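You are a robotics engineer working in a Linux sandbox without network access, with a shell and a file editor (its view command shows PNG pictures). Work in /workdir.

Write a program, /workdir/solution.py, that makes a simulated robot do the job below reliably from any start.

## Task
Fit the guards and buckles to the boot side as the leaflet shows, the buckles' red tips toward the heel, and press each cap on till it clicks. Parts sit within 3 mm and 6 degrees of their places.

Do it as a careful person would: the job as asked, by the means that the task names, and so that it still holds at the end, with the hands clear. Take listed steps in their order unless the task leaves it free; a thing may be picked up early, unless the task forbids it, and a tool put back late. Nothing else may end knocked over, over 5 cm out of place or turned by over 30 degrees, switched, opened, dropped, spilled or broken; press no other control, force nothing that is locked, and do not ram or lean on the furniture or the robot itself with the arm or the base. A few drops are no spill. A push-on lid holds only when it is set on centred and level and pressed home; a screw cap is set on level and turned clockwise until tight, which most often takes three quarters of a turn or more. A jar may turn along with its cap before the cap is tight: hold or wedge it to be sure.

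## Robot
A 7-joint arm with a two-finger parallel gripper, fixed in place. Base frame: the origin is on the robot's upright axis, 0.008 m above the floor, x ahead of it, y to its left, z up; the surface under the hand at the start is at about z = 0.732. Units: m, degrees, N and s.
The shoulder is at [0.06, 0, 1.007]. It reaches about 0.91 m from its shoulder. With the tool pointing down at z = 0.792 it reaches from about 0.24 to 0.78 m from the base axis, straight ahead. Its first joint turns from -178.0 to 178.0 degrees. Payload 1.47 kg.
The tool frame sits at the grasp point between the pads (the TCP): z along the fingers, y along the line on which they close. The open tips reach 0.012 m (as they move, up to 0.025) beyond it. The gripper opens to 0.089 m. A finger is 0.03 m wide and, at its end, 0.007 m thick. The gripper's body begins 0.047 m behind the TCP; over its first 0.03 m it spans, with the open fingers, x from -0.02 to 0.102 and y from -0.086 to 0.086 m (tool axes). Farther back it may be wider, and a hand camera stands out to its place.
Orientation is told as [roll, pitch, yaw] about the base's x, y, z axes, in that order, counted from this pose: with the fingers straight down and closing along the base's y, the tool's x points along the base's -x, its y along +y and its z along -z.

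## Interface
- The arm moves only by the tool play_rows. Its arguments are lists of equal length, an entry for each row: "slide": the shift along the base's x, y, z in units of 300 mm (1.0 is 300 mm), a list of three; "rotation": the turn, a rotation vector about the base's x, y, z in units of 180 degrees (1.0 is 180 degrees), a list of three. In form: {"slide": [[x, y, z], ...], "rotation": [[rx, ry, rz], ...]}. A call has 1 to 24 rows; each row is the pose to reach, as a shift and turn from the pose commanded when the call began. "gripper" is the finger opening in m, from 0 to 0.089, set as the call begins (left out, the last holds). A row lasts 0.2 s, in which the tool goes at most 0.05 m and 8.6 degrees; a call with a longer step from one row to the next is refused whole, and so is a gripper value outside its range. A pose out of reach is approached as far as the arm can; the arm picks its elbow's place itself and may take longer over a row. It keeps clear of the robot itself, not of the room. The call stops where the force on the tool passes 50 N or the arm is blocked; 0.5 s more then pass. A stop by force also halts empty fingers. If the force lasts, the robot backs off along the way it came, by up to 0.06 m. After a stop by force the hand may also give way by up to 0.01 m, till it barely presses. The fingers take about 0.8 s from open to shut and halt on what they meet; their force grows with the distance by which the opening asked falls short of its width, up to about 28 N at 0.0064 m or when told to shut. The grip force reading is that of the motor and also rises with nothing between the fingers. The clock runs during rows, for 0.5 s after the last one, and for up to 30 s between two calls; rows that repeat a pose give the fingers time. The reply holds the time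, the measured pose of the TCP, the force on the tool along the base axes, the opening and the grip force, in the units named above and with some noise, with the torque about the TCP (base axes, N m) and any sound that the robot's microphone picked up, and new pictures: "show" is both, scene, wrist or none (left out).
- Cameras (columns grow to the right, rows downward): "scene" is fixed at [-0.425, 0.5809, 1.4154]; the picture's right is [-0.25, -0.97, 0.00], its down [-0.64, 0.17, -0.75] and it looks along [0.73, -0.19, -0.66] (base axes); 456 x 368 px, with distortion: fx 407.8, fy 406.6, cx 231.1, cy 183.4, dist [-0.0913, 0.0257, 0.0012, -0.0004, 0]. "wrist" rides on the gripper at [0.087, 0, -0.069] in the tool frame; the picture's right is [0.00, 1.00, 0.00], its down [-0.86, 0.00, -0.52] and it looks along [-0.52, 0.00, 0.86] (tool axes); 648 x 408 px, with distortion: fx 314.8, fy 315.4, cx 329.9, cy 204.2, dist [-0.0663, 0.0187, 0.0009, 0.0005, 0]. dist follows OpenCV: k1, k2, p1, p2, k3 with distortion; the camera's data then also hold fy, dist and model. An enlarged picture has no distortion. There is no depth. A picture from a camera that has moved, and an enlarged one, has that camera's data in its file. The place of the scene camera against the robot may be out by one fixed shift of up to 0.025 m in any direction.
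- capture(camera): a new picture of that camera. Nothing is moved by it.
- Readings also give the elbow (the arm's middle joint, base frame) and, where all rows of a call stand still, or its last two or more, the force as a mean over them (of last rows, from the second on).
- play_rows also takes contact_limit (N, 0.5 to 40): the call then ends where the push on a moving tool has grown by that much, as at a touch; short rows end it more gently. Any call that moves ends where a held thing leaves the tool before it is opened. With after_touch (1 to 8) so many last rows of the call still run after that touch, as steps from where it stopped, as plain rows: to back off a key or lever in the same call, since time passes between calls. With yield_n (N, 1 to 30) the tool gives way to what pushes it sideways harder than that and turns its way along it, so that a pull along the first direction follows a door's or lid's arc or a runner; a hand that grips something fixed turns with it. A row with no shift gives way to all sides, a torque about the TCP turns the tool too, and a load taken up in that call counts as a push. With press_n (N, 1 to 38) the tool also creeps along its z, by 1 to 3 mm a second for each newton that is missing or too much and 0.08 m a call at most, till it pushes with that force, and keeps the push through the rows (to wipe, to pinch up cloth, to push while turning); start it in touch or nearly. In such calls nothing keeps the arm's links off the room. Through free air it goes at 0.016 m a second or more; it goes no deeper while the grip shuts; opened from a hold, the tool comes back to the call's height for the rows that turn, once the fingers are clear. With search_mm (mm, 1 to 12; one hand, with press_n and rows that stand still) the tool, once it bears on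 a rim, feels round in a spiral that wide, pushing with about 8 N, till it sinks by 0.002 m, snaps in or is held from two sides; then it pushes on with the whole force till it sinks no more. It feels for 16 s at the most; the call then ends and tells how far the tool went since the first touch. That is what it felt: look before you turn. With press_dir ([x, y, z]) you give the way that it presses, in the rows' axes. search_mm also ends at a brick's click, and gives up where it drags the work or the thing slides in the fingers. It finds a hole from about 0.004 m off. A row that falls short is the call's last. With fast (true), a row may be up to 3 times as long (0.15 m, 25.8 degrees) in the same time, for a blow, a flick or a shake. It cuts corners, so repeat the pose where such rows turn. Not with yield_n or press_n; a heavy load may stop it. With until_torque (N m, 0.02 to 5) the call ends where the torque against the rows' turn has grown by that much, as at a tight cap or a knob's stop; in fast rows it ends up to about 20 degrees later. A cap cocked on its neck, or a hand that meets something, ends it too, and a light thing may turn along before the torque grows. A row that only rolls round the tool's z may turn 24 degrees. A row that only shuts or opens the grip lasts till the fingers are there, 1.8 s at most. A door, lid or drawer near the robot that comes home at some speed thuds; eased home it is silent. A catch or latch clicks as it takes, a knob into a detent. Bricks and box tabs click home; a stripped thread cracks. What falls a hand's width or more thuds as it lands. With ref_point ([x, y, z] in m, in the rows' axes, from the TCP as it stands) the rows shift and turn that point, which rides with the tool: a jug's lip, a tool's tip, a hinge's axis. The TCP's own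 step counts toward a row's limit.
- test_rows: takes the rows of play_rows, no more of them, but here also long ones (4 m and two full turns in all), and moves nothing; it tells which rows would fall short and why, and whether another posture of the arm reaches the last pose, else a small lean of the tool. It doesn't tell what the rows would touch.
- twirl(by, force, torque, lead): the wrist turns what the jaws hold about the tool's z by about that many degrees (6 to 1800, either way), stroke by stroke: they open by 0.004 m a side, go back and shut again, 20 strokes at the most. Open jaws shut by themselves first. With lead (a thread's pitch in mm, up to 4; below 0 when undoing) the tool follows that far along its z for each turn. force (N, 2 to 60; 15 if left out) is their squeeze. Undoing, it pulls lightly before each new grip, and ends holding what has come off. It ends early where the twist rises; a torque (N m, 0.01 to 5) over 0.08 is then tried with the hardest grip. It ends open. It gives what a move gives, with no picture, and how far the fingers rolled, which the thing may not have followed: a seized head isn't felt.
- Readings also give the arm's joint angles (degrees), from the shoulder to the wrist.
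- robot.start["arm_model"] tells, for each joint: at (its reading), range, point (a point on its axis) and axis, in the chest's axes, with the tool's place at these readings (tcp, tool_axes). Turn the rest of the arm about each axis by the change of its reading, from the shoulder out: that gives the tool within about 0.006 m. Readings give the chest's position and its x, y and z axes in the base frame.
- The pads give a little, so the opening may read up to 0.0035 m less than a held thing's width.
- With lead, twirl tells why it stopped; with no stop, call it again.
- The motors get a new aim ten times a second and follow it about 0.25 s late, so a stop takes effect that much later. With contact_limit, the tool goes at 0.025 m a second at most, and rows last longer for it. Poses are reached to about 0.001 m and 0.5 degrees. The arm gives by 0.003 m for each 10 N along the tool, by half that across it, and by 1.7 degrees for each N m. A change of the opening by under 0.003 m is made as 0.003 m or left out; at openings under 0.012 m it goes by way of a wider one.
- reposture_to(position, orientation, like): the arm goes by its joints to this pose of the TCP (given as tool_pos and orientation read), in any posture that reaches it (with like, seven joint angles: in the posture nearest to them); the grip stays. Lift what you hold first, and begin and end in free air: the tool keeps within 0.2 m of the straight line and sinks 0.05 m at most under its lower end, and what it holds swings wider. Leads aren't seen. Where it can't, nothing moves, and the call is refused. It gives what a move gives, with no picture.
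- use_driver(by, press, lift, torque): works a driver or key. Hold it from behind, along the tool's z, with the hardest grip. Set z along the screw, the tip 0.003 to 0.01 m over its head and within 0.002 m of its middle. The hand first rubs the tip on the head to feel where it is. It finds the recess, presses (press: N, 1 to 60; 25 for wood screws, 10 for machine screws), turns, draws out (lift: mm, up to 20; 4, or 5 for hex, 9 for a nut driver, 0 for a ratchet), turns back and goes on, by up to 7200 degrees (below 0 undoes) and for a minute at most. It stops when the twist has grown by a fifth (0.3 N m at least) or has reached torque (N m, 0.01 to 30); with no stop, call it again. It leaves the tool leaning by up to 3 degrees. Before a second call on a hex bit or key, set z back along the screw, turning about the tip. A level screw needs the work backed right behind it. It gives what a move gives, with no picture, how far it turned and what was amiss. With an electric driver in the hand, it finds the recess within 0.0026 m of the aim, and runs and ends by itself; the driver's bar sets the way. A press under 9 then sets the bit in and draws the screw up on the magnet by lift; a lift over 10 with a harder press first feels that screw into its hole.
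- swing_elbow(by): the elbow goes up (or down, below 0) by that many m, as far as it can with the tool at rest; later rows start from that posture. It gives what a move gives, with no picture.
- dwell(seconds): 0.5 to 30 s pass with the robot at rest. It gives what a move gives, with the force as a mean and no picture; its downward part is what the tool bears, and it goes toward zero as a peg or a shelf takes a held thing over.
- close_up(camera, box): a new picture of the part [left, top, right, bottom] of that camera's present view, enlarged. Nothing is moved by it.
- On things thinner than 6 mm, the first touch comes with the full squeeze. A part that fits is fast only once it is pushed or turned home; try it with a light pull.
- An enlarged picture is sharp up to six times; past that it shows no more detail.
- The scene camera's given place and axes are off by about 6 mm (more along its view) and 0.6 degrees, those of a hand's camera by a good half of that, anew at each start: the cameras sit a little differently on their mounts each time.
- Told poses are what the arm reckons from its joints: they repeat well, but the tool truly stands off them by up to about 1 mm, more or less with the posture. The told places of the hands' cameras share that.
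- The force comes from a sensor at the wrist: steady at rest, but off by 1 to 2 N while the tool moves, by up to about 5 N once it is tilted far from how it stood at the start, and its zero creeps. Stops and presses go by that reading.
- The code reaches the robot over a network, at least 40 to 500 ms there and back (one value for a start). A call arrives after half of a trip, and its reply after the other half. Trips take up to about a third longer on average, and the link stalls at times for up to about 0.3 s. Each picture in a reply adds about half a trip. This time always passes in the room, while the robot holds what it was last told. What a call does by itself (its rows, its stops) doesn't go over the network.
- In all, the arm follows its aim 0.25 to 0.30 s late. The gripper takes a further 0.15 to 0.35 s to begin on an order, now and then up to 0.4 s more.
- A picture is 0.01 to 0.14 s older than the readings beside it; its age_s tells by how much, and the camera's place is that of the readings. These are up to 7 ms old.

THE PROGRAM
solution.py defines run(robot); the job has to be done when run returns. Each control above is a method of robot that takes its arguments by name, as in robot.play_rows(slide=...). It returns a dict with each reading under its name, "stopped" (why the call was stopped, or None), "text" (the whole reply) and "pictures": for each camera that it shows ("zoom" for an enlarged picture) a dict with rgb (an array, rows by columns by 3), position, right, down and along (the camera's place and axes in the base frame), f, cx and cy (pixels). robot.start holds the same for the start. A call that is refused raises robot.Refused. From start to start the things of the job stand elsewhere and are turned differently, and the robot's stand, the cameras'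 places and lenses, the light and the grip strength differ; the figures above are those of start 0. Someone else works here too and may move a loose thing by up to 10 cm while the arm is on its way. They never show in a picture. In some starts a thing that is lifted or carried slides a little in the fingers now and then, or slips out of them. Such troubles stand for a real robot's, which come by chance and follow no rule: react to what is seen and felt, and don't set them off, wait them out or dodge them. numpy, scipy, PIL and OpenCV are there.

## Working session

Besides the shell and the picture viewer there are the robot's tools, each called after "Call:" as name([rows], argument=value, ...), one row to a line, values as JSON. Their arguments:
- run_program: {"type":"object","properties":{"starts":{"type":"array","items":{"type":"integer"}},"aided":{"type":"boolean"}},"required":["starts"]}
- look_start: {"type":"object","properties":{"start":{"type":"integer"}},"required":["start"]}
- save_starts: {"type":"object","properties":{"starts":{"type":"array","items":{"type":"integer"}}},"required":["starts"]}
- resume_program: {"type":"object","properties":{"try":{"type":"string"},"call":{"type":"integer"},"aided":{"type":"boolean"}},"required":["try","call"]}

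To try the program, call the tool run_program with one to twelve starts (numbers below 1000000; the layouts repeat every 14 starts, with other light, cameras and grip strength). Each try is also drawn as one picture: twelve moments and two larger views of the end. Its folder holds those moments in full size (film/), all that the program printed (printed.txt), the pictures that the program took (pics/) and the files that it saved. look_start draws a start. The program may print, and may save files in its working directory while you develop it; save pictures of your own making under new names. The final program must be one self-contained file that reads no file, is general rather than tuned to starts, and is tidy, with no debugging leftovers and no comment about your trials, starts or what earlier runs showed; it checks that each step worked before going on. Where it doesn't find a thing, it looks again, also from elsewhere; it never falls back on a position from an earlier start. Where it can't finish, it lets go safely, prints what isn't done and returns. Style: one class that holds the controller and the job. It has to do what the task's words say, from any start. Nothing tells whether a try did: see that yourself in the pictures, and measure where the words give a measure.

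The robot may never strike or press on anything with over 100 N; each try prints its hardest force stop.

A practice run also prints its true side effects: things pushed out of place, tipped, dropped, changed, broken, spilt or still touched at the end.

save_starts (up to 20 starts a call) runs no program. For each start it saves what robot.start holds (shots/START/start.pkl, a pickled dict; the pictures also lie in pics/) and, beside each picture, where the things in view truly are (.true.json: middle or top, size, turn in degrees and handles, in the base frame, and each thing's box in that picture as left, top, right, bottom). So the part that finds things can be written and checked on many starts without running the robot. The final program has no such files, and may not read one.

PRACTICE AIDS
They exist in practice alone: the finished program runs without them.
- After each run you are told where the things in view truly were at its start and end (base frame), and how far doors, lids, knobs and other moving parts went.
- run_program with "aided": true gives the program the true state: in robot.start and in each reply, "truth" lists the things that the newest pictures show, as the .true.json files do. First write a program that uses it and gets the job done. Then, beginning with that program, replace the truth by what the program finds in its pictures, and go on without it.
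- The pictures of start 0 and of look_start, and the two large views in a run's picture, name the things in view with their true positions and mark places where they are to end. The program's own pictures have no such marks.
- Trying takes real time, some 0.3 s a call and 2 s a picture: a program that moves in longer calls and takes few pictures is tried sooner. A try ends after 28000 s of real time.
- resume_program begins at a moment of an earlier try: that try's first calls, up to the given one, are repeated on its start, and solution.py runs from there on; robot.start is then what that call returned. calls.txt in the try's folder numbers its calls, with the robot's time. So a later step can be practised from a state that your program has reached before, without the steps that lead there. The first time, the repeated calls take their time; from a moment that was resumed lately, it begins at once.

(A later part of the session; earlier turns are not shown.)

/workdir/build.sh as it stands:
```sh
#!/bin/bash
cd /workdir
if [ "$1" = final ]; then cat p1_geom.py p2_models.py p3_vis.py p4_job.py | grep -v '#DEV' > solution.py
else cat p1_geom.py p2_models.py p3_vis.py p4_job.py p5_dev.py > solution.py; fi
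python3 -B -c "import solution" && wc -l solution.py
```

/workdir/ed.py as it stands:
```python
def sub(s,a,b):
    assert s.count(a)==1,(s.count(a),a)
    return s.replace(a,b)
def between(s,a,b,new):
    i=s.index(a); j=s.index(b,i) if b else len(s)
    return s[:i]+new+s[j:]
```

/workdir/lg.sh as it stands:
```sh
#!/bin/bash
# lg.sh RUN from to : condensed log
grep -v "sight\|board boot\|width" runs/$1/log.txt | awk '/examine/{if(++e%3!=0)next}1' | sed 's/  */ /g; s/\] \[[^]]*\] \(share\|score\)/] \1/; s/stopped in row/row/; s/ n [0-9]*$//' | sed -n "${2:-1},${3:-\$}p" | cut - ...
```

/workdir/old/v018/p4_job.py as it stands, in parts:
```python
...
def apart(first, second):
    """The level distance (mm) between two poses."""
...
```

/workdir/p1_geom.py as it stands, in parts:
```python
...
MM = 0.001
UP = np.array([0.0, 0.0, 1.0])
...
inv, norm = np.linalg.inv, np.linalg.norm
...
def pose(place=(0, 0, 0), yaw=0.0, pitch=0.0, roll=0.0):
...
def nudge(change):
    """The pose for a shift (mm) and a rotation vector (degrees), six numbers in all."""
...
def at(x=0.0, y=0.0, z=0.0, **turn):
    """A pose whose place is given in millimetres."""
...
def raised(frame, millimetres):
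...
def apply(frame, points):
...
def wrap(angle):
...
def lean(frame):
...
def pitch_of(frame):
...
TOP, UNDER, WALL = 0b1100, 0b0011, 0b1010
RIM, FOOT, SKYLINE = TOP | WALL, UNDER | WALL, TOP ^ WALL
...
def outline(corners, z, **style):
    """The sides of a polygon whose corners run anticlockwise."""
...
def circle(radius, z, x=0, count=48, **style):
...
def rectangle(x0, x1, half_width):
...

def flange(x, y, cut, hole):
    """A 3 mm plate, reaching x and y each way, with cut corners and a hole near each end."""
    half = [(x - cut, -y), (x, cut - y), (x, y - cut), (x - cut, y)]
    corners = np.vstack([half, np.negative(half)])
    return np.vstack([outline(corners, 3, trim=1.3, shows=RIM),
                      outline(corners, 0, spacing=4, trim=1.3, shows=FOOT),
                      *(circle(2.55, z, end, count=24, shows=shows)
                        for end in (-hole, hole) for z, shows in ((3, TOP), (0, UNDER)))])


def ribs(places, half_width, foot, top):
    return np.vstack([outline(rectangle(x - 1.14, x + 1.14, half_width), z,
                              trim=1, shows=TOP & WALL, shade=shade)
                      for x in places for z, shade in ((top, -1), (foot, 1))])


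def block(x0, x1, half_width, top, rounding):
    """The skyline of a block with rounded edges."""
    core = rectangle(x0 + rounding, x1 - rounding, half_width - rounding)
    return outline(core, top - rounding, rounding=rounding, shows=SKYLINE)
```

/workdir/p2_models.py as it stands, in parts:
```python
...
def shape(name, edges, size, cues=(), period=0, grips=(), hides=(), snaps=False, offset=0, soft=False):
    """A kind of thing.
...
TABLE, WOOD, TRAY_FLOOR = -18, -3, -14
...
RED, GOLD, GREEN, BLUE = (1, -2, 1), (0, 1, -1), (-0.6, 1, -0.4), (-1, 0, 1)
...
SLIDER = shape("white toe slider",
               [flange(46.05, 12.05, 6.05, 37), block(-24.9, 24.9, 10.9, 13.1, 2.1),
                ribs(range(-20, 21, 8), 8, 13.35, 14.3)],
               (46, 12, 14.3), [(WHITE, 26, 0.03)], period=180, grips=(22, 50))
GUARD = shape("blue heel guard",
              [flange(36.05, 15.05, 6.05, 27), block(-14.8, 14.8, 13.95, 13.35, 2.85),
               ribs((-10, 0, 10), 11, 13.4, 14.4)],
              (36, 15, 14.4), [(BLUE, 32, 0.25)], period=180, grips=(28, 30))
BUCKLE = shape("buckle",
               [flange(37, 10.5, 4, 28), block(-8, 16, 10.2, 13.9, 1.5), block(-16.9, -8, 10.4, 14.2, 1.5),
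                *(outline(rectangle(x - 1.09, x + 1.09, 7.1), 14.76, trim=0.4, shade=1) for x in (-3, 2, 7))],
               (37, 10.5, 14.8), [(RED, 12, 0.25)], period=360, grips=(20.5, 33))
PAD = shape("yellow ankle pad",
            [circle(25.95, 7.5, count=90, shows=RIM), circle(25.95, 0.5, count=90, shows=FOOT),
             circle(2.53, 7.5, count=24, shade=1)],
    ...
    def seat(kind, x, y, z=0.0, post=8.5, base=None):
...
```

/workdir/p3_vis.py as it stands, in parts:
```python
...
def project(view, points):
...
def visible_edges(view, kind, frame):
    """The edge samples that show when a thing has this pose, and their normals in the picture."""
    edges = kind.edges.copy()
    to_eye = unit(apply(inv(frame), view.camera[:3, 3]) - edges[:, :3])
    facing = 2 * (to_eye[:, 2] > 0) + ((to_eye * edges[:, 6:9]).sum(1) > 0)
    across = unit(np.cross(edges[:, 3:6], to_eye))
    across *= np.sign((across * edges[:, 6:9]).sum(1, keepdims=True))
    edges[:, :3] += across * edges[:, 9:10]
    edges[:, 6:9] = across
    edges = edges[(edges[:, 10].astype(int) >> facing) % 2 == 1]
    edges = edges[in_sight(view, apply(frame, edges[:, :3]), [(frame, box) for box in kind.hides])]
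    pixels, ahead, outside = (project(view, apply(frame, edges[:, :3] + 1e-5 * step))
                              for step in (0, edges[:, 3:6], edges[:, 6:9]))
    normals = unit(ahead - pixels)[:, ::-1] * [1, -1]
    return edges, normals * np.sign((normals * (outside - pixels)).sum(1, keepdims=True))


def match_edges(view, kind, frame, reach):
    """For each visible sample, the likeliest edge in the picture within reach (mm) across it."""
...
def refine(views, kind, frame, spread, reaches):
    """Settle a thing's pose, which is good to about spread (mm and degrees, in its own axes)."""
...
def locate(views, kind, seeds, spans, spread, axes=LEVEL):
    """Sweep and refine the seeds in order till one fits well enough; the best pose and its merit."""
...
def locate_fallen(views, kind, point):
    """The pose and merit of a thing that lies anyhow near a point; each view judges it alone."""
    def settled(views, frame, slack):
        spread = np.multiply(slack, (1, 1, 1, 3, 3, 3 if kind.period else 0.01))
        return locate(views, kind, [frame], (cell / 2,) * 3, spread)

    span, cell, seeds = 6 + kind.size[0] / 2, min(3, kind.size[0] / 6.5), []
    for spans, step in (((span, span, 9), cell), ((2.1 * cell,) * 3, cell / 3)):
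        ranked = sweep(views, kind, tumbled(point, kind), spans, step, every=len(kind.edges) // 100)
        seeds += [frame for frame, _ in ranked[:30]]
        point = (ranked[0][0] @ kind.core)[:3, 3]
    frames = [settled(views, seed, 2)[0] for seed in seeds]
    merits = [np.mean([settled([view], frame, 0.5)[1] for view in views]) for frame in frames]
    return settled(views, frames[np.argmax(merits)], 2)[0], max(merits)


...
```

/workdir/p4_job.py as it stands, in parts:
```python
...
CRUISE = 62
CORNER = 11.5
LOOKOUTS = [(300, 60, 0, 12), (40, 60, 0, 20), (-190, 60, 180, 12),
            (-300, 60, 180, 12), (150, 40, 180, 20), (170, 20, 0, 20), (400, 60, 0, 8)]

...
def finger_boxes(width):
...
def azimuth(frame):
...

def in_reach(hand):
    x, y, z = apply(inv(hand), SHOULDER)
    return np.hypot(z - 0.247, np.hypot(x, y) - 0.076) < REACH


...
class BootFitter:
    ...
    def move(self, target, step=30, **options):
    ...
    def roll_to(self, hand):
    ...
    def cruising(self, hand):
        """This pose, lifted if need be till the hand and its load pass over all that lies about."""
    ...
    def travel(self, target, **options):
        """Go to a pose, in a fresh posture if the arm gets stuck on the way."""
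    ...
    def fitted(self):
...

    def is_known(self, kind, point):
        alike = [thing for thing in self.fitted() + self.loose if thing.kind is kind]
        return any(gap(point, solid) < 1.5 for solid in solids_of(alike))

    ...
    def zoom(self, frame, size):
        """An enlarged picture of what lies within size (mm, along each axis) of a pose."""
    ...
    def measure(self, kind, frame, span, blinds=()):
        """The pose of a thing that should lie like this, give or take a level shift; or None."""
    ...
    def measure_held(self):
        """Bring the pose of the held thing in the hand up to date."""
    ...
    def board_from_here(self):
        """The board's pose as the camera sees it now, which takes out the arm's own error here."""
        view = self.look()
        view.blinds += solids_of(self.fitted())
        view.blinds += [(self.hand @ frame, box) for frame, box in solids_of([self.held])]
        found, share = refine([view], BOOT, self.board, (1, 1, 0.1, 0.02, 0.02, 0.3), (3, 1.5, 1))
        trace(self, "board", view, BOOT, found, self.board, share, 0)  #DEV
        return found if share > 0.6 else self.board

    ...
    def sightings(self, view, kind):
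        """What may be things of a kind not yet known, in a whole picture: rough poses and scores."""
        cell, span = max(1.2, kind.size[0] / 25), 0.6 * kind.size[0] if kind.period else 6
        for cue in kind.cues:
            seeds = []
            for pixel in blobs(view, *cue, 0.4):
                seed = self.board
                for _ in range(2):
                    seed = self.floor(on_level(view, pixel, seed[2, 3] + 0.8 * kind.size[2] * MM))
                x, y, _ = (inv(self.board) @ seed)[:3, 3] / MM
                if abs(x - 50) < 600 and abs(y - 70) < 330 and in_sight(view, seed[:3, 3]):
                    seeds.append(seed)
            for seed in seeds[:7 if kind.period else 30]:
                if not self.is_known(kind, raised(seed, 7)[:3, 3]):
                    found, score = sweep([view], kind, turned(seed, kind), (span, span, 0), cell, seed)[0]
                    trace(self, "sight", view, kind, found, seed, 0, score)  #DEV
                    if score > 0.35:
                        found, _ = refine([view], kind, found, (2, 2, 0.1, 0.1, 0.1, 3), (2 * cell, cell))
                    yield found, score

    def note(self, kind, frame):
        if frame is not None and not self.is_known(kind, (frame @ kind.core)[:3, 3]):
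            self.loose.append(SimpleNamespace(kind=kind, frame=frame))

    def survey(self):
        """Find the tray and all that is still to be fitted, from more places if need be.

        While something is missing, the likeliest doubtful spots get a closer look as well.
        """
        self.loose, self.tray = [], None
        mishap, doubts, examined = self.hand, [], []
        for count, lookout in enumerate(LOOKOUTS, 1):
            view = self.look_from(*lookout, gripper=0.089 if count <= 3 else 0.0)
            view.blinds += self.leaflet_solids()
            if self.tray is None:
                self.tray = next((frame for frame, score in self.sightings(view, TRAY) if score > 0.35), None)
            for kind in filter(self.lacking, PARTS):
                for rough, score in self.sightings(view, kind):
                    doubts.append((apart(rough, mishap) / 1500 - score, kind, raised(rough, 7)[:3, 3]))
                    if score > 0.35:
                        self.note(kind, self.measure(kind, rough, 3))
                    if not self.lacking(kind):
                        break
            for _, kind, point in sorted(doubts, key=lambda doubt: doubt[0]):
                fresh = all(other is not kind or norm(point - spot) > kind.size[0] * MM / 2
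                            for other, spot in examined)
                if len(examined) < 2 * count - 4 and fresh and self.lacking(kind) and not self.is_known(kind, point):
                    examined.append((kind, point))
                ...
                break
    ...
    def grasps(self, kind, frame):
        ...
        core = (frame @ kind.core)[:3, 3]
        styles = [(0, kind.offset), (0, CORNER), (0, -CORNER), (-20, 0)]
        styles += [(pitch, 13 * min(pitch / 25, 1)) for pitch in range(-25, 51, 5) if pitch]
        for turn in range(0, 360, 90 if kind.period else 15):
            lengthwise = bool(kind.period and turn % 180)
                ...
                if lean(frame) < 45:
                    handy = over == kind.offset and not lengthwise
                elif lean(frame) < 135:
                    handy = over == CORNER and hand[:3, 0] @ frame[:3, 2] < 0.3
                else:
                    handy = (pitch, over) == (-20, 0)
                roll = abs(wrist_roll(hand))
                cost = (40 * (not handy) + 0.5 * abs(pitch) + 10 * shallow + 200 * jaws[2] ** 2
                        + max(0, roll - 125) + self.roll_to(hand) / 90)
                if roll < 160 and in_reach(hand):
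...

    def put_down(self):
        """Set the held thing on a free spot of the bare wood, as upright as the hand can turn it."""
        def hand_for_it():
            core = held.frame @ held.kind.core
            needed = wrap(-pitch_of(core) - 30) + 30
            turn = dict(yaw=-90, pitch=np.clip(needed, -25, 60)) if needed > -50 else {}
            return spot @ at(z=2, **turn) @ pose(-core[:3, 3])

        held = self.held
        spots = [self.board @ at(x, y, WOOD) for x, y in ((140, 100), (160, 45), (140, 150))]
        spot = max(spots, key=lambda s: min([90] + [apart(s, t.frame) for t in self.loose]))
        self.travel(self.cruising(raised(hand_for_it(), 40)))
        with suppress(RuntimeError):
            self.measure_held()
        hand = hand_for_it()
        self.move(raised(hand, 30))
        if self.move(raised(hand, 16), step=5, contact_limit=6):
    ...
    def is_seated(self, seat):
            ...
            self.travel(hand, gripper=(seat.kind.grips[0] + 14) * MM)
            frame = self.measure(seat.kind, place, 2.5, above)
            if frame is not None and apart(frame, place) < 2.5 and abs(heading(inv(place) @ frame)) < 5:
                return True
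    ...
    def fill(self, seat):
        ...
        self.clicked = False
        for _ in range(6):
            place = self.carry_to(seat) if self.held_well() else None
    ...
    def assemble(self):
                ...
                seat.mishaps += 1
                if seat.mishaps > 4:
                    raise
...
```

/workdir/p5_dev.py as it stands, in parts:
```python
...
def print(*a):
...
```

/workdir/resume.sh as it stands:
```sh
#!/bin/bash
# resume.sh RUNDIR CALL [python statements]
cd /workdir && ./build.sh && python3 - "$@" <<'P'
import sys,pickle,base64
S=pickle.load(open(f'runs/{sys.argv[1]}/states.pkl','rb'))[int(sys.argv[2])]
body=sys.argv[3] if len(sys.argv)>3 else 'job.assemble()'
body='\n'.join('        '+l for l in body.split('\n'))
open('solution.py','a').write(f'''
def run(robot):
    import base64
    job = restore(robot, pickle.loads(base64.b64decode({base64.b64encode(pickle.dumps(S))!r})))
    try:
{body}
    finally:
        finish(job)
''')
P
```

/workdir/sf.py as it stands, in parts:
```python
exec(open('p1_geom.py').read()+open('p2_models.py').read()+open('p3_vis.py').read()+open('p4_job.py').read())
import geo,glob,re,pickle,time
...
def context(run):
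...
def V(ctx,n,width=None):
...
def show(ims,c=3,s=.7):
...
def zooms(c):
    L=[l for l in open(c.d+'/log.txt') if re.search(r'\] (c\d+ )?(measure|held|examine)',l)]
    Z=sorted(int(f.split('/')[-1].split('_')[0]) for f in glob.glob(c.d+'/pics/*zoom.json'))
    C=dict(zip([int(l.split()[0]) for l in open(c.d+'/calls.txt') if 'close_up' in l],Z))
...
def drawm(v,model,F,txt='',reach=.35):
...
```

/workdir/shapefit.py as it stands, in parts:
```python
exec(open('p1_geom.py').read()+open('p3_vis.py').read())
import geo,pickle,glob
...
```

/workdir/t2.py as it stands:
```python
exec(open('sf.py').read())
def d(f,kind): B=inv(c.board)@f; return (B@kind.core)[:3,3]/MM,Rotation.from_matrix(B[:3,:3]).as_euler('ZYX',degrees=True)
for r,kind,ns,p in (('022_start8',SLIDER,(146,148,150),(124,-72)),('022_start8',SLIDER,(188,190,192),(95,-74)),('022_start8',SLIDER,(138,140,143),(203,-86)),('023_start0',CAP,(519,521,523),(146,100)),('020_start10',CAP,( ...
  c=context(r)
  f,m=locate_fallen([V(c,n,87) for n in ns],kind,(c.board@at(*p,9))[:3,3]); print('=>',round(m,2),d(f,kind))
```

```bash
cd /workdir && python3 - <<'E'
from ed import *
s=open('p1_geom.py').read()
s=between(s,'def block(',None,'''def block(x0, x1, half_width, top, rounding):
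    """The skyline of a rounded block on a flange, and its upright edges, which count from the side."""
    core = rectangle(x0 + rounding, x1 - rounding, half_width - rounding)
    uprights = [[x * MM, y * MM, z * MM, *UP, *side, -1.6, rounding * MM, WALL, 0]
                for (x, y), side in zip(core, rectangle(-1, 1, 1)) for z in np.linspace(4.5, 12.5, 8)]
    return np.vstack([outline(core, top - rounding, rounding=rounding, shows=SKYLINE), uprights])


''')
s=between(s,'def flange(','def ribs(','''def flange(x, y, top, cut, hole):
    """A plate, reaching x and y each way, with cut corners and a hole near each end."""
    half = [(x - cut, -y), (x, cut - y), (x, y - cut), (x - cut, y)]
    corners = np.vstack([half, np.negative(half)])
    return np.vstack([outline(corners, top, trim=1.3, shows=RIM),
                      outline(corners, 0, spacing=4, trim=1.3, shows=FOOT),
                      *(circle(2.55, z, end, count=24, shows=shows)
                        for end in (-hole, hole) for z, shows in ((top, TOP), (0, UNDER)))])


''')
open('p1_geom.py','w').write(s)
s=open('p2_models.py').read()
s=sub(s,'flange(46.05, 12.05, 6.05','flange(46.05, 12.05, 3, 6.05')
s=sub(s,'flange(36.05, 15.05, 6.05','flange(36.05, 15.05, 3, 6.05')
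s=sub(s,'flange(37, 10.5, 4','flange(37, 10.5, 3, 4')
open('p2_models.py','w').write(s)
E
cat shapefit.py
```

```text
exec(open('p1_geom.py').read()+open('p3_vis.py').read())
import geo,pickle,glob
from mont import mont
from scipy.optimize import least_squares
np.set_printoptions(precision=2,suppress=True,linewidth=200)
x,X,a=pickle.load(open('tmp/ba.pkl','rb')); MOUNT=nudge(np.r_[x[:3],np.degrees(x[3:6])])
def V(n,run='005'): return make_view(geo.load(glob.glob(f'runs/{run}_*/pics/{n:03d}_*.png')[0]))
def draw(v,model,F):
    im=v.rgb[:,:,::-1].astype(np.uint8).copy()
    for p in project(v,apply(F,visible_edges(v,model,F)[:,:3])): cv2.circle(im,tuple(int(round(a*16)) for a in p),12,(255,0,255),-1,cv2.LINE_AA,4)
    return im
def shapefit(name,make,p0,views,T,yaws=(0,),spr=(1,1,.3,.2,.2,1),psig=1.0,reaches=(1,.6,.4,.3,.25)):
    p0=np.array(p0,float); p=p0.copy(); Fs=[]
    for v in views:
        F=inv(v.told@MOUNT)@T
        if name!='boot': F,_=sweep(v,make(p),F,0.004,yaws,0.0004)
        Fs.append(F)
    F0=list(Fs); E=np.zeros((len(views),6)); spr=np.multiply(spr,[MM]*3+[1]*3)
    for reach in reaches:
        m0=make(p); M=[match_edges(v,m0,F,reach*MM) for v,F in zip(views,Fs)]
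        # derivative of sample points with the shape numbers
        D=[]
        for v,F,m in zip(views,Fs,M):
            d=[]
            for k in range(len(p)):
                for h in (1e-6,-1e-6):
                    q=p.copy(); q[k]+=h; e=visible_edges(v,make(q),F)[:,:3]
                    if e.shape==m.points.shape: break
                d.append((e-m.points)/h if e.shape==m.points.shape else 0*m.points)
            D.append(np.array(d))
        def res(z):
            dp=z[:len(p)]; E=z[len(p):].reshape(-1,6)
            r=np.concatenate([((project(m.view,apply(F@nudge(e*spr),m.points+np.tensordot(dp,d,1)))-m.found)*m.normals).sum(1)/(0.2*m.span) for m,F,e,d in zip(M,F0,E,D)])
            w=np.concatenate([m.weight for m in M])
            return np.r_[np.sign(r)*np.sqrt(np.log1p(r*r)*w),E.ravel(),(p+dp-p0)/psig]
        o=least_squares(res,np.r_[0*p,E.ravel()],max_nfev=15); p=p+o.x[:len(p)]; E=o.x[len(p):].reshape(-1,6)
        Fs=[F@nudge(e*spr) for F,e in zip(F0,E)]
    print(name,p)
    out=[]
    for v,F in zip(views,Fs):
        G,s=refine(v,make(p),F,(2,2,2,2,2,2),(.4,.25)); W=v.told@MOUNT@G
        print('   ',W[:3,3]*1e3,Rotation.from_matrix(W[:3,:3]).as_euler('xyz',degrees=True),round(s,2)); out.append(draw(v,make(p),G))
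    return out
NS=SimpleNamespace
if __name__=='__main__':
    ims=[]
    def guard(L,W,h):
        return lambda p:NS(edges=np.vstack([flange(L+p[5],W+p[6],p[0],h+p[7]),block(-p[1],p[1],p[2],p[3],p[4])]),hides=[((-p[1]+.5,-p[2]+.5,0),(p[1]-.5,p[2]-.5,p[3]-1.5))],level=3)
    ims+=shapefit('blue',guard(36,15,27),[10,15,14,13.5,2.5,0,0,0],[V(n) for n in (128,131,133,135,138)],pose((.365,.317,.743),-81))[:2]
    ims+=shapefit('white',guard(46,12,37),[9,25.5,11.5,13.5,2.5,0,0,0],[V(n) for n in (144,146,148,151,153)],pose((.513,.326,.743),-35))[:2]
    def buckle(p):
        sl=[outline(rectangle(p[8]+k*p[9]-p[10],p[8]+k*p[9]+p[10],p[11]),p[12],shade=1,trim=0.4) for k in (-1,0,1)]
        return NS(edges=np.vstack([flange(37,10.5,p[0],28),block(p[1],p[2],p[3],p[4],1.5),block(p[5],p[1],p[6],p[7],1.5),*sl]),hides=[((-16.5,-9.5,0),(16,9.5,13))],level=3)
    ims+=shapefit('buckle',buckle,[8,-8,16.5,10,15,-17.5,10,14,2.2,5.2,1,7.5,15],[V(n) for n in (159,161,164,166,168)]+[V(11,'004')],pose((.477,.45,.743),0))[:3]
    ims+=shapefit('yellow',lambda p:NS(edges=np.vstack([circle(p[0],p[1],count=90),circle(p[2],p[3],side=NEAR),circle(p[4],p[5],count=24,shade=1)]),hides=[],level=8),[25.4,8,26,0.6,2.5,7.4],[V(n) for n in (174,177,179,181,183)],pose((.53,-.097,.743)))[:1]
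    ims+=shapefit('grey',lambda p:NS(edges=np.vstack([circle(p[0],p[1],count=90),circle(p[0],0,side=NEAR),circle(p[2],p[3],count=24,shade=1)]),hides=[],level=7),[28,6.5,2.5,10],[V(n) for n in (189,192,194,196,198)]+[V(30,'004')],pose((.683,-.226,.743)))[:1]
    cap=lambda p:NS(edges=np.vstack([circle(p[0],p[1]),circle(p[2],0,side=NEAR),circle(p[3],p[4],side=NEAR,shade=-1)]),hides=[],level=8)
    ims+=shapefit('cap',cap,[6.5,8.3,6.5,6.5,4.8],[V(n) for n in (204,206,209,211,213)],pose((.383,-.16,.747)),reaches=(.6,.4,.3,.2,.15))[:2]
    ims+=shapefit('red',cap,[10,8.3,10,10,4.8],[V(22,'004')],pose((.427,-.201,.747)),reaches=(.6,.4,.3,.2,.15))
    mont(ims,'tmp/m.png',3)
    C=[(-82,-87),(191,-88),(197,-56),(166,-30),(96,-2),(58,39),(51,98),(66,189),(-76,197),(-74,130),(-60,37),(-86,-31)]
    posts=[(-34,165),(22,165),(-34,117),(22,117),(-34,69),(22,69),(-62,-64),(-8,-64),(95,-65),(169,-65)]
    def boot(p):
        c=p[:24].reshape(12,2)
        return NS(edges=np.vstack([outline(c,p[24],gap=4,trim=13,side=FAR,shade=1),outline(c,p[25],gap=4,trim=13,side=NEAR,shade=1),circle(2,22.3,count=12,shade=-1),*[circle(2,7.7,q,count=12,shade=-1) for q in posts]]),hides=[],level=0)
    o=shapefit('boot',boot,np.r_[np.ravel(C),0,-3],[V(n) for n in (2,7,12,16,24,28,33,37,42,50,58,62,1,10,47,49)],pose((*X[6,:2],.7609),-84.27),spr=(.1,.1,.1,.03,.03,.03),reaches=(3,2,1,.5,.5))
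    mont(o[:6],'tmp/m2.png',3)
```

```bash
cd /workdir && cat > sf2.py <<'E'
exec(open('sf.py').read())
def shapefit(make,p0,items,psig=1.0,reaches=(1,.7,.5,.4,.3,.3)):
    p0=np.array(p0,float); p=p0.copy(); views=[v for v,_ in items]; Fs=[f for _,f in items]
    for reach in reaches:
        k0=make(p); H=np.eye(len(p))/psig**2; g=(p-p0)/psig**2
        Fs=[refine([v],k0,F,(1,1,1,1,1,1),(reach,))[0] for v,F in zip(views,Fs)]
        for v,F in zip(views,Fs):
            m=match_edges(v,k0,F,reach)
            res=lambda G,P:((project(v,apply(G,P))-m.found)*m.normals).sum(1)/(0.2*m.span)
            r=res(F,m.points); J=[]
            for k in range(len(p)):
                for h in (1e-6,-1e-6):
                    q=p.copy(); q[k]+=h; e=visible_edges(v,make(q),F)[0][:,:3]
                    if e.shape==m.points.shape: break
                J.append((res(F,e)-r)/h if e.shape==m.points.shape else 0*r)
            J=np.array(J).T; K=np.array([(res(F@nudge(1e-4*d),m.points)-r)/1e-4 for d in np.eye(6)]).T
            w=m.weight/(1+(r/2)**2); Kw=K.T*w; S=inv(Kw@K+np.eye(6)); Jw=J.T*w
            H+=Jw@J-Jw@K@S@Kw@J; g+=Jw@r-Jw@K@S@Kw@r
        p=p-np.linalg.solve(H,g); print(p)
    return p,Fs
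def items_of(run,pat,n,lo=.4):
    c=context(run); out=[]
    for l,k in zooms(c):
        m=re.search(pat+r': at \[(.*?)\] (\S+).*score (\S+)',l)
        if m and float(m[3])>lo: out.append((V(c,k,87 if 'measure' in pat else None),c.board@at(*map(float,m[1].split()),yaw=float(m[2]))))
    return out[-n:]
E
cat > t.py <<'E'
exec(open('sf2.py').read())
c=context('027_start117')
side=[(V(c,m,87),c.board@at(-139.3,111.9,-6.6,yaw=91,roll=90)) for m in (303,305,307)]
side=[(v,locate([v],BUCKLE,[F],(1.5,)*3,(.5,.5,.5,.5,.5,.5))[0]) for v,F in side]
top=[]
for r in ('027_start115','027_start118','027_start122','027_start123','026_start101','026_start103'):
    for v,F in items_of(r,'measure buckle',12)[::4]:
        v.blinds=[(v.hand,b) for b in finger_boxes(32)]
        top.append((v,locate([v],BUCKLE,[F],(1,1,0),(2,2,.3,.5,.5,2))[0]))
def make(p):
    return shape("buckle",[flange(p[0], p[1], p[2], p[3], 28), block(p[4], p[5], p[6], p[7], p[8]), block(p[9], p[10], p[11], p[12], p[13]),
                *(outline(rectangle(p[14]+x - p[15], p[14]+x + p[15], p[16]), p[17], trim=0.4, shade=1) for x in (-3, 2, 7))],
               (37, 10.5, 14.8), [(RED, 12, 0.25)], period=360, grips=(20.5, 33))
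p0=[37,10.5,3.5,4,-8,16,10.2,14.4,1.5,-16.9,-8,10.4,14.7,1.5,0,1.09,7.1,15.26]
p,Fs=shapefit(make,p0,side*3+top)
it=side+top; Fs=Fs[6:]
print(np.array([locate([v],BUCKLE,[F],(0,0,0),(1,1,1,1,1,1))[1] for v,F in it]))
R=[locate([v],make(p),[F],(0,0,0),(1,1,1,1,1,1)) for (v,_),F in zip(it,Fs)]; print(np.array([r[1] for r in R]))
show([drawm(v,make(p),f,f'{m:.2f}') for (v,_),(f,m) in list(zip(it,R))[:6]],3,1.4)
E
python3 t.py
```

```text
[ 37.04  10.58   3.59   4.13  -8.03  16.07  10.26  14.46   1.34 -16.77  -8.05  10.44  14.71   1.2    0.04   1.12   7.03  15.32]
[ 37.06  10.6    3.62   4.1   -8.08  16.14  10.37  14.41   1.31 -16.64  -8.17  10.42  14.66   0.83   0.04   1.12   7.02  15.34]
[ 37.07  10.58   3.63   4.08  -8.14  16.17  10.45  14.39   1.36 -16.64  -8.18  10.4   14.73   0.93   0.02   1.13   7.02  15.34]
[ 37.08  10.56   3.63   4.06  -8.17  16.2   10.48  14.39   1.38 -16.63  -8.17  10.39  14.76   0.96   0.02   1.14   7.02  15.35]
[ 37.08  10.56   3.63   4.05  -8.18  16.2   10.49  14.38   1.35 -16.63  -8.17  10.38  14.77   0.95   0.02   1.14   7.02  15.35]
[ 37.08  10.55   3.63   4.05  -8.19  16.22  10.49  14.36   1.36 -16.62  -8.17  10.38  14.74   0.91   0.01   1.14   7.02  15.35]
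[0.29 0.26 0.46 0.61 0.65 0.54 0.66 0.65 0.51 0.67 0.69 0.51 0.65 0.64 0.55 0.61 0.5  0.58 0.67 0.66 0.5 ]
[0.41 0.19 0.47 0.77 0.75 0.63 0.75 0.69 0.6  0.74 0.75 0.6  0.7  0.7  0.65 0.68 0.6  0.61 0.76 0.76 0.59]
```

View /workdir/m.png

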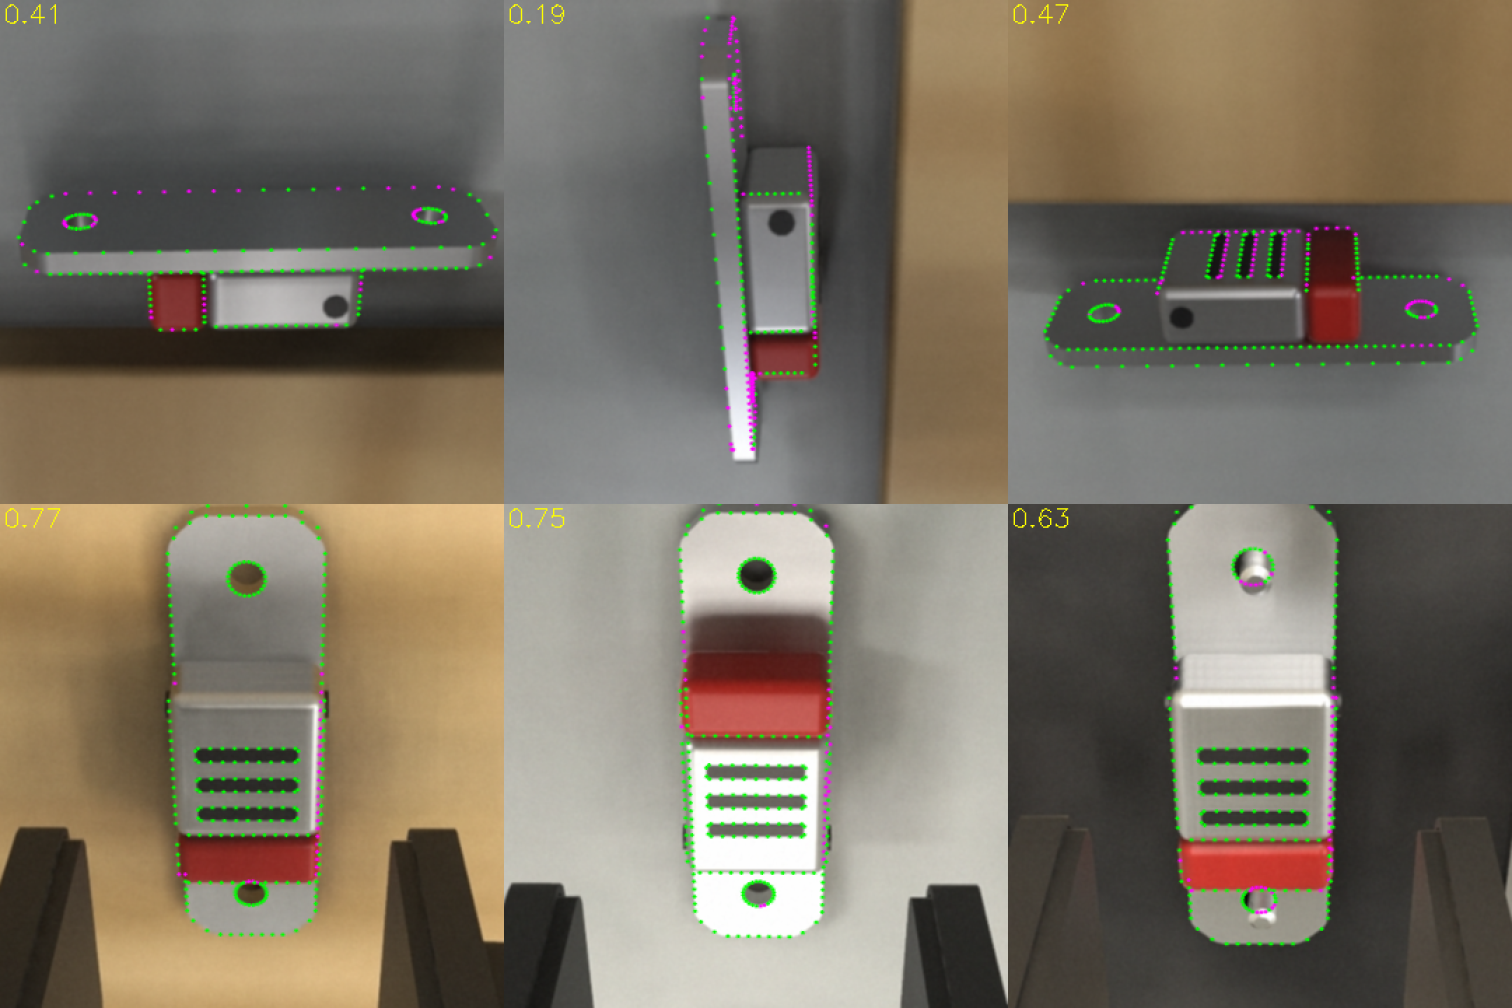

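```bash
cd /workdir && python3 - <<'E'
from ed import *
s=open('p3_vis.py').read()
s=sub(s,'''    edges = edges[(edges[:, 10].astype(int) >> facing) % 2 == 1]
''','''    shows = edges[:, 10].astype(int)
    edge_on = ((shows == TOP) | (shows == UNDER)) & (abs(to_eye[:, 2]) < 0.2)
    edges = edges[((shows >> facing) % 2 == 1) & ~edge_on]
''')
open('p3_vis.py','w').write(s)
s=open('p2_models.py').read()
s=between(s,'BUCKLE = shape','PAD = shape','''BUCKLE = shape("buckle",
               [flange(37.05, 10.55, 3.6, 4.05, 28),
                block(-8.2, 16.2, 10.5, 14.4, 1.35), block(-16.6, -8.2, 10.4, 14.7, 1),
                *(outline(rectangle(x - 1.14, x + 1.14, 7), 15.35, trim=0.4, shade=1) for x in (-3, 2, 7))],
               (37, 10.5, 15), [(RED, 12, 0.25)], period=360, grips=(20.5, 33))
''')
open('p2_models.py','w').write(s)
E
cat > t.py <<'E'
exec(open('sf2.py').read())
c=context('027_start117')
Z=[n for l,n in zooms(c) if 'examine buckle' in l and 'score 0.23' in l][::3]
ns=sorted(int(f.split('/')[-1].split('_')[0]) for f in glob.glob(c.d+'/pics/*zoom.json'))
for n,p in zip(Z,((-139,112,-8),(-125,100,-8),(-130,110,-8),(-125,100,-8))):
    k=ns.index(n); vs=[V(c,m,87) for m in ns[k-2:k+1]]
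    F,m=locate_fallen(vs,BUCKLE,(c.board@at(*p))[:3,3]); B=inv(c.board)@F; print(m,B[:3,3]/MM,Rotation.from_matrix(B[:3,:3]).as_euler('ZYX',degrees=True),[round(locate([v],BUCKLE,[F],(1.5,)*3,(.5,.5,.5,1.5,1.5,1.5))[1],2) for v in vs])
for K,p0,h,xs in ((SLIDER,[46.05,12.05,3.2,6.05,24.9,10.9,13.3,2.1,8,13.55,14.5],37,range(-20,21,8)),(GUARD,[36.05,15.05,3.2,6.05,14.8,13.95,13.55,2.85,11,13.6,14.6],27,(-10,0,10))):
    top=[]
    for r in ('027_start115','027_start118','027_start122','027_start123','026_start101','026_start103'):
        for v,F in items_of(r,'measure '+K.name,4)[:3]:
            v.blinds=[(v.hand,b) for b in finger_boxes(K.grips[0]+12)]
            top.append((v,locate([v],K,[F],(1,1,0),(2,2,.3,.5,.5,2))[0]))
    make=lambda p:shape("x",[flange(*p[:4],h),block(-p[4],*p[4:8]),ribs(xs,*p[8:])],K.size,period=180,grips=K.grips)
    p,Fs=shapefit(make,p0,top,reaches=(.7,.4,.3,.3))
    print(np.array([locate([v],K,[F],(0,0,0),(1,1,1,1,1,1))[1] for v,F in top]))
    print(np.array([locate([v],make(p),[F],(0,0,0),(1,1,1,1,1,1))[1] for (v,_),F in zip(top,Fs)]))
E
python3 t.py; python3 t2.py
```

```text
0.4257926420719582 [-139.86  111.75   -6.67] [91.   -0.06 90.23] [np.float64(0.39), np.float64(0.39), np.float64(0.48)]
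0.13177253048140744 [-140.35   86.92   -6.56] [-88.88   0.28 -95.5 ] [np.float64(0.06), np.float64(0.22), np.float64(0.12)]
0.43047703884016447 [-139.74  111.53   -7.01] [91.09 -0.21 91.09] [np.float64(0.39), np.float64(0.4), np.float64(0.47)]
0.1366530413340816 [-138.73  108.8    -6.13] [97.73 10.43 93.66] [np.float64(0.05), np.float64(0.27), np.float64(0.34)]
[46.03 12.02  3.25  6.03 24.47 11.02 12.75  0.57  8.   13.56 14.49]
[46.03 12.03  3.3   6.03 24.71 11.1  12.76  0.94  8.   13.63 14.55]
[46.03 12.03  3.32  6.03 25.1  11.2  12.88  1.85  8.   13.65 14.57]
[46.03 12.03  3.31  6.03 25.93 11.37 13.03  3.63  8.   13.63 14.55]
[0.84 0.83 0.76 0.73 0.72 0.73 0.77 0.76 0.78 0.79 0.8  0.82 0.74 0.7  0.69 0.74 0.73 0.73]
[0.87 0.85 0.79 0.79 0.82 0.83 0.78 0.82 0.85 0.81 0.83 0.85 0.81 0.84 0.84 0.83 0.88 0.88]
[36.04 15.02  3.35  6.05 13.58 13.85 14.68  1.93 11.   13.7  14.59]
[36.05 15.03  3.37  6.06 13.02 13.79 15.32  1.81 11.   13.71 14.58]
[36.05 15.03  3.37  6.06 13.03 13.83 16.    2.83 11.   13.71 14.58]
[36.05 15.03  3.37  6.06 12.92 13.83 16.55  3.4  11.   13.71 14.57]
[0.87 0.71 0.71 0.87 0.75 0.73 0.87 0.78 0.74 0.89 0.7  0.73 0.87 0.71 0.76 0.87 0.81 0.73]
[0.86 0.74 0.75 0.88 0.83 0.79 0.83 0.82 0.76 0.84 0.78 0.79 0.87 0.82 0.83 0.87 0.85 0.81]
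=> 0.79 (array([119.78, -69.27,  15.35]), array([-176.28,   -6.5 ,   -6.  ]))
=> 0.82 (array([119.8 , -69.39,  15.59]), array([-176.27,   -6.44,   -5.99]))
=> 0.05 (array([208.97, -82.4 ,  21.1 ]), array([176.53,  27.5 ,  97.69]))
=> 0.65 (array([150.73, 100.67,   1.69]), array([-139.51,    0.13, -179.61]))
=> 0.64 (array([ 56.53, -99.34,   3.67]), array([-64.29,  89.25, 174.7 ]))
```

```bash
cd /workdir && python3 - <<'E'
from ed import *
s=open('p2_models.py').read()
s=sub(s,'''flange(46.05, 12.05, 3, 6.05, 37), block(-24.9, 24.9, 10.9, 13.1, 2.1),
                ribs(range(-20, 21, 8), 8, 13.35, 14.3)''','''flange(46.05, 12.05, 3.3, 6.05, 37), block(-25, 25, 11.1, 13.1, 2),
                ribs(range(-20, 21, 8), 8, 13.65, 14.55)''')
s=sub(s,'''flange(36.05, 15.05, 3, 6.05, 27), block(-14.8, 14.8, 13.95, 13.35, 2.85),
               ribs((-10, 0, 10), 11, 13.4, 14.4)''','''flange(36.05, 15.05, 3.35, 6.05, 27), block(-14.8, 14.8, 13.95, 13.6, 2.85),
               ribs((-10, 0, 10), 11, 13.7, 14.6)''')
open('p2_models.py','w').write(s)
E
cat > t3.py <<'E'
exec(open('sf2.py').read())
import sys
from multiprocessing import Pool
cv2.setNumThreads(1)
c=context('027_start117')
Z=[n for l,n in zooms(c) if 'examine buckle' in l and 'score 0.23' in l][::3]
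Zf=[n for l,n in zooms(c) if 'examine buckle' in l and 'score 0.1' in l][::3][:2]
ns=sorted(int(f.split('/')[-1].split('_')[0]) for f in glob.glob(c.d+'/pics/*zoom.json'))
def job(a):
    n,p=a; k=ns.index(n); vs=[V(c,m,87) for m in ns[k-2:k+1]]; t=time.time()
    F,m=locate_fallen(vs,BUCKLE,(c.board@at(*p))[:3,3]); B=inv(c.board)@F
    return f"{n} {p} {m:.2f} {B[:3,3]/MM} {Rotation.from_matrix(B[:3,:3]).as_euler('ZYX',degrees=True)} {time.time()-t:.0f}s"
with Pool(4) as P: print('\n'.join(P.map(job,[(n,p) for n in Z[:2] for p in ((-139,112,-8),(-125,100,-8),(-120,96,-8),(-135,125,-8),(-124,101,-7))]+[(Zf[0],(-37,-66,10)),(Zf[1],(-12,-76,10))])))
E
nproc; OMP_NUM_THREADS=1 python3 t3.py; sed -i 's/min(3, kind.size\[0\] \/ 6.5)/min(2, kind.size[0] \/ 6.5)/' p3_vis.py;  OMP_NUM_THREADS=1 python3 t3.py
```

```text
2
307 (-139, 112, -8) 0.43 [-139.86  111.75   -6.67] [91.   -0.06 90.23] 48s
307 (-125, 100, -8) 0.13 [-113.97   95.39  -12.95] [-89.81   0.14  62.33] 47s
307 (-120, 96, -8) 0.12 [-140.54   86.96   -6.27] [-88.95   0.28 -96.56] 48s
307 (-135, 125, -8) 0.45 [-140.09  111.76   -6.62] [91.02 -0.11 91.53] 48s
307 (-124, 101, -7) 0.42 [-139.86  111.75   -6.67] [91.   -0.06 90.22] 46s
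400 (-139, 112, -8) 0.45 [-139.88  111.75   -6.94] [91.   -0.08 90.24] 47s
400 (-125, 100, -8) 0.13 [-140.35   86.92   -6.56] [-88.88   0.28 -95.5 ] 47s
400 (-120, 96, -8) 0.12 [-139.57   91.69  -13.41] [-88.08  19.58 -95.74] 47s
400 (-135, 125, -8) 0.44 [-139.88  111.75   -6.94] [90.99 -0.08 90.25] 47s
400 (-124, 101, -7) 0.45 [-139.88  111.75   -6.94] [91.   -0.08 90.25] 47s
316 (-37, -66, 10) 0.12 [-37.23 -68.62   0.44] [179.24  -1.13   4.89] 47s
323 (-12, -76, 10) 0.11 [-35.04 -67.86  -1.56] [-179.27  -21.69    0.78] 47s
307 (-139, 112, -8) 0.44 [-139.87  111.75   -6.67] [91.   -0.06 90.25] 66s
307 (-125, 100, -8) 0.44 [-139.86  111.75   -6.67] [91.   -0.05 90.23] 65s
307 (-120, 96, -8) 0.44 [-139.86  111.75   -6.67] [91.   -0.06 90.23] 66s
307 (-135, 125, -8) 0.42 [-139.86  111.75   -6.67] [91.   -0.05 90.23] 67s
307 (-124, 101, -7) 0.44 [-139.87  111.75   -6.67] [91.   -0.05 90.25] 69s
400 (-139, 112, -8) 0.45 [-139.88  111.75   -6.94] [90.99 -0.08 90.26] 70s
400 (-125, 100, -8) 0.44 [-139.88  111.75   -6.94] [90.99 -0.08 90.25] 69s
400 (-120, 96, -8) 0.45 [-139.88  111.75   -6.94] [91.   -0.08 90.25] 70s
400 (-135, 125, -8) 0.47 [-139.88  111.75   -6.94] [90.99 -0.08 90.24] 65s
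400 (-124, 101, -7) 0.45 [-139.88  111.75   -6.94] [91.   -0.09 90.25] 64s
316 (-37, -66, 10) 0.11 [-37.27 -68.62   0.43] [179.26  -1.03   4.84] 65s
323 (-12, -76, 10) 0.12 [-38.58 -68.35   1.92] [179.31  -0.99   3.82] 63s
```

```bash
cd /workdir && cat runs/027_start*/log.txt | grep "sight" | sed 's/.*sight \(.*\): at.*score \([0-9.]*\).*/\1 \2/' | awk '{s=$NF; $NF=""; b=(s<0.35)?"lo":"hi"; c[$0 b]++} END{for(k in c)print k,c[k]}' | sort; ./lg.sh 027_start114 | grep -B7 -A1 "missed" | cut -c1-150; ./lg.sh 027_start119 | grep -B5 -A1 "missed" | cut -c1-150; grep -B3 "missed" runs/027_start11[49]/log.txt | grep width
```

```text
blue heel guard hi 20
blue heel guard lo 6
brass cap hi 261
brass cap lo 17
buckle hi 62
buckle lo 12
grey ankle disc hi 69
grey ankle disc lo 3
red cap hi 37
tray hi 37
white toe slider hi 92
white toe slider lo 60
yellow ankle pad hi 34
 seated [-0.48 -0.58 0.86]
 dwell [ 1.84 3.04 -1.04 0.1 -0. 0.43] [39.7, 25.0, 21.1, 111.7, -12.3, 45.5, 116.4]
 [142] c357 measure buckle: at [ -6.4 116.7 0.9] 0 lean 1 d [-0.4 -0.3 0.9] score 0.44
== call 357 seat 8 buckle 861.7
pick buckle 861.7 [-129. -0. 0.] [ 0. -0. -20.1] 34.5 6.7
 [143] c359 measure buckle: at [-314.7 87. -17.2] 51 lean 0 d [ 0.2 -0.8 0.5] score 0.57
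 down [-0.27 -0.11 -0.85] [70.1, 59.6, 26.1, 63.6, -25.3, 62.2, 95.7] None
the fingers missed the buckle; looking again
 [144] c367 measure yellow ankle pad: at [248.7 284.9 -18.2] 0 lean 0 d [ 0.4 0.6 -0.1] score 0.92
 [41] c83 measure white toe slider: at [131.1 -65.3 0.7] 0 lean 0 d [-0.9 -0.3 0.7] score 0.75
== call 83 seat 1 blue heel guard 145.0
pick blue heel guard 145.0 [34. -0. 0.] [ -0. -0. -19.95] 42 6.7
 [42] c85 measure blue heel guard: at [-336.2 -58.4 -17.6] 34 lean 0 d [1.1 0.8 0.2] score 0.86
 down [-0.04 0.13 -0.24] [47.2, 41.3, 40.7, 106.2, -36.7, 46.3, -61.0] None
the fingers missed the blue heel guard; looking again
 [43] c93 measure blue heel guard: at [210.9 -73.9 -0.1] 93 lean 1 d [-0.2 -1.2 -0.1] score 0.04
runs/027_start114/log.txt-   width 11.3 [-0.3, 0.3, -0.2]
runs/027_start119/log.txt-   width 19.2 [-0.1, -0.1, 0.8]
```

```bash
cd /workdir && python3 - <<'E'
from ed import *
s=open('p4_job.py').read()
s=sub(s,'''        styles = [(0, kind.offset), (0, CORNER), (0, -CORNER), (-20, 0)]
        styles += [(pitch, 13 * min(pitch / 25, 1)) for pitch in range(-25, 51, 5) if pitch]
''','''        styles = [(0, kind.offset), (0, CORNER), (0, -CORNER)]
        styles += [(pitch, min(pitch / 2, 15)) for pitch in PITCHES if pitch]
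''')
s=sub(s,'''                    handy = over == kind.offset and not lengthwise
''','''                    handy = (pitch, over) == styles[0] and not lengthwise
''')
s=sub(s,'''                    handy = (pitch, over) == (-20, 0)
''','''                    handy = pitch == max(PITCHES)
''')
s=sub(s,'''cost = (40 * (not handy) + 0.5 * abs(pitch) + 10 * shallow + 200 * jaws[2] ** 2
                        + max(0, roll - 125) + self.roll_to(hand) / 90)''','''cost = (50 * (not handy) + 0.5 * abs(pitch) + 10 * shallow + 200 * jaws[2] ** 2
                        + max(0, roll - 125) + max(0, abs(wrist_bend(hand) - 70) - 30)
                        + self.roll_to(hand) / 90)''')
s=sub(s,'''CORNER = 11.5
''','''CORNER = 11.5
PITCHES = range(-30, 61, 5)
''')
s=sub(s,'''def in_reach(hand):''','''def wrist_bend(hand):
    """About how far the wrist bends, with the forearm sloping down and outward."""
    return lean(inv(pose(yaw=azimuth(hand), pitch=-45)) @ hand)


def in_reach(hand):''')
s=between(s,'    def put_down(self):','        self.move(raised(hand, 30))','''    def put_down(self):
        """Set the held thing on a free spot of the bare wood: upright, else on its side, else as it was."""
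        def unwanted(pitch):
            tilt = abs(wrap(pitch_of(core) + pitch))
            return tilt if tilt < 40 else 100 + abs(tilt - 85) if tilt < 102 else 400 - tilt

        with suppress(RuntimeError):
            self.measure_held()
        held = self.held
        core = held.frame @ held.kind.core
        pitch = min(PITCHES, key=unwanted)
        spots = [self.board @ at(x, y, WOOD) for x, y in ((140, 100), (160, 45), (140, 150))]
        spot = max(spots, key=lambda s: min([90] + [apart(s, t.frame) for t in self.loose]))
        hand = spot @ at(z=2, yaw=0 if pitch >= 0 else 180, pitch=pitch) @ pose(-core[:3, 3])
        self.travel(self.cruising(raised(hand, 40)))
''')
s=sub(s,'''            frame = self.measure(seat.kind, place, 2.5, above)
            if frame is not None and apart(frame, place) < 2.5 and''','''            frame = self.measure(seat.kind, place, 3.5, above)
            if frame is not None and apart(frame, place) < 3.5 and''')
s=sub(s,"(1, 1, 0.1, 0.02, 0.02, 0.3), (3, 1.5, 1))","(1.5, 1.5, 0.1, 0.02, 0.02, 0.3), (5, 3, 1.5, 1))")
s=sub(s,'''                    if score > 0.35:
                        found, _ =''','''                    if score > 0.24:
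                        found, _ =''')
s=sub(s,'''                    if score > 0.35:
                        self.note(''','''                    if score > 0.24:
                        self.note(''')
s=sub(s,'''    def is_known(self, kind, point):
        alike = [thing for thing in self.fitted() + self.loose if thing.kind is kind]
''','''    def is_known(self, point, kind=None):
        alike = [thing for thing in self.fitted() + self.loose if kind is None or thing.kind is kind]
''')
s=sub(s,'self.is_known(kind, raised(seed, 7)[:3, 3])','self.is_known(raised(seed, 7)[:3, 3], kind)')
s=sub(s,'self.is_known(kind, (frame @ kind.core)[:3, 3])','self.is_known((frame @ kind.core)[:3, 3], kind)')
s=sub(s,'self.is_known(kind, point):','self.is_known(point, kind):')
s=sub(s,'key=lambda doubt: doubt[0]):','key=lambda doubt: doubt[0] + 0.2 * self.is_known(doubt[2])):')
s=sub(s,'for _ in range(6):','for _ in range(8):')
s=sub(s,'seat.mishaps > 4','seat.mishaps > 6')
open('p4_job.py','w').write(s)
E
./resume.sh 027_start121 120 'job.fill(job.seats[2])'
```

```text
1215 solution.py
```

Call:
resume_program(try="027_start121", call=120)

```text
start 121: the program crashed; ended at 217 s after 33 calls; force stops 0; side effects: none; picture: runs/028_start121/film.png
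truly, at the start (base frame, m): blue heel guard middle [0.113, 0.529, 0.745], turned -159.0 degrees; white toe slider middle [0.244, 0.609, 0.745], turned -172.0 degrees; lever buckle middle [0.416, 0.655, 0.746], turned 16.0 degrees; lever buckle middle [0.237, 0.486, 0.746], turned -53.0 degrees; lever buckle middle [0.17, 0.424, 0.746], turned 139.0 degrees; yellow ankle pad middle [0.616, 0.151, 0.742], turned -121.0 degrees; grey ankle disc middle [0.711, 0.035, 0.743], turned 128.0 degrees; brass rivet cap middle [0.467, 0.001, 0.747], turned -54.0 degrees; brass rivet cap middle [0.492, -0.034, 0.747], turned -54.0 degrees; brass rivet cap middle [0.517, -0.068, 0.747], turned -54.0 degrees; brass rivet cap middle [0.542, -0.103, 0.747], turned -54.0 degrees; brass rivet cap middle [0.502, 0.026, 0.747], turned -54.0 degrees; brass rivet cap middle [0.527, -0.008, 0.747], turned -54.0 degrees; brass rivet cap middle [0.552, -0.043, 0.747], turned -54.0 degrees; brass rivet cap middle [0.577, -0.078, 0.747], turned -54.0 degrees; brass rivet cap middle [0.536, 0.052, 0.747], turned -54.0 degrees
truly, at the end (base frame, m): white toe slider middle [0.375, 0.167, 0.763], turned 128.0 degrees; lever buckle middle [0.416, 0.655, 0.746], turned 16.0 degrees; lever buckle middle [0.237, 0.486, 0.746], turned -53.0 degrees; lever buckle middle [0.17, 0.424, 0.746], turned 139.0 degrees; yellow ankle pad middle [0.616, 0.151, 0.742], turned -121.0 degrees; grey ankle disc middle [0.711, 0.035, 0.743], turned 128.0 degrees; brass rivet cap middle [0.467, 0.001, 0.747], turned -54.0 degrees; brass rivet cap middle [0.502, 0.026, 0.747], turned -54.0 degrees; brass rivet cap middle [0.498, 0.26, 0.758], turned -31.0 degrees; red ankle cap middle [0.587, -0.018, 0.747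], turned -54.0 degrees; leaflet middle [0.656, 0.493, 0.871], turned -45.0 degrees; green rivet tray middle [0.539, -0.026, 0.743], turned -54.0 degrees
Traceback (most recent call last):
  File "solution.py", line 1221, in run
    job.fill(job.seats[2])
    ~~~~~~~~^^^^^^^^^^^^^^
  File "solution.py", line 1195, in fill
    return _fill(self, seat)
  File "solution.py", line 1094, in fill
    self.pick(self.put_down())
              ~~~~~~~~~~~~~^^
  File "solution.py", line 1005, in put_down
    self.travel(self.cruising(raised(hand, 40)))
    ~~~~~~~~~~~^^^^^^^^^^^^^^^^^^^^^^^^^^^^^^^^^
  File "solution.py", line 678, in travel
    if not self.swing_to(target, **options):
           ~~~~~~~~~~~~~^^^^^^^^^^^^^^^^^^^
  File "solution.py", line 656, in swing_to
    self.follow(path(self.aim, first, 40) + way + path(second, target, 40), **options)
    ~~~~~~~~~~~^^^^^^^^^^^^^^^^^^^^^^^^^^^^^^^^^^^^^^^^^^^^^^^^^^^^^^^^^^^^^^^^^^^^^^^
  File "solution.py", line 627, in follow
    return all(self.play(poses[k:k + 22], **options) for k in range(0, len(poses), 22))
  File "solution.py", line 627, in <genexpr>
    return all(self.play(poses[k:k + 22], **options) for k in range(0, len(poses), 22))
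               ~~~~~~~~~^^^^^^^^^^^^^^^^^^^^^^^^^^^^
  File "solution.py", line 623, in play
    raise RuntimeError(f"the {name} slipped out of the fingers")
RuntimeError: the brass cap slipped out of the fingers
```

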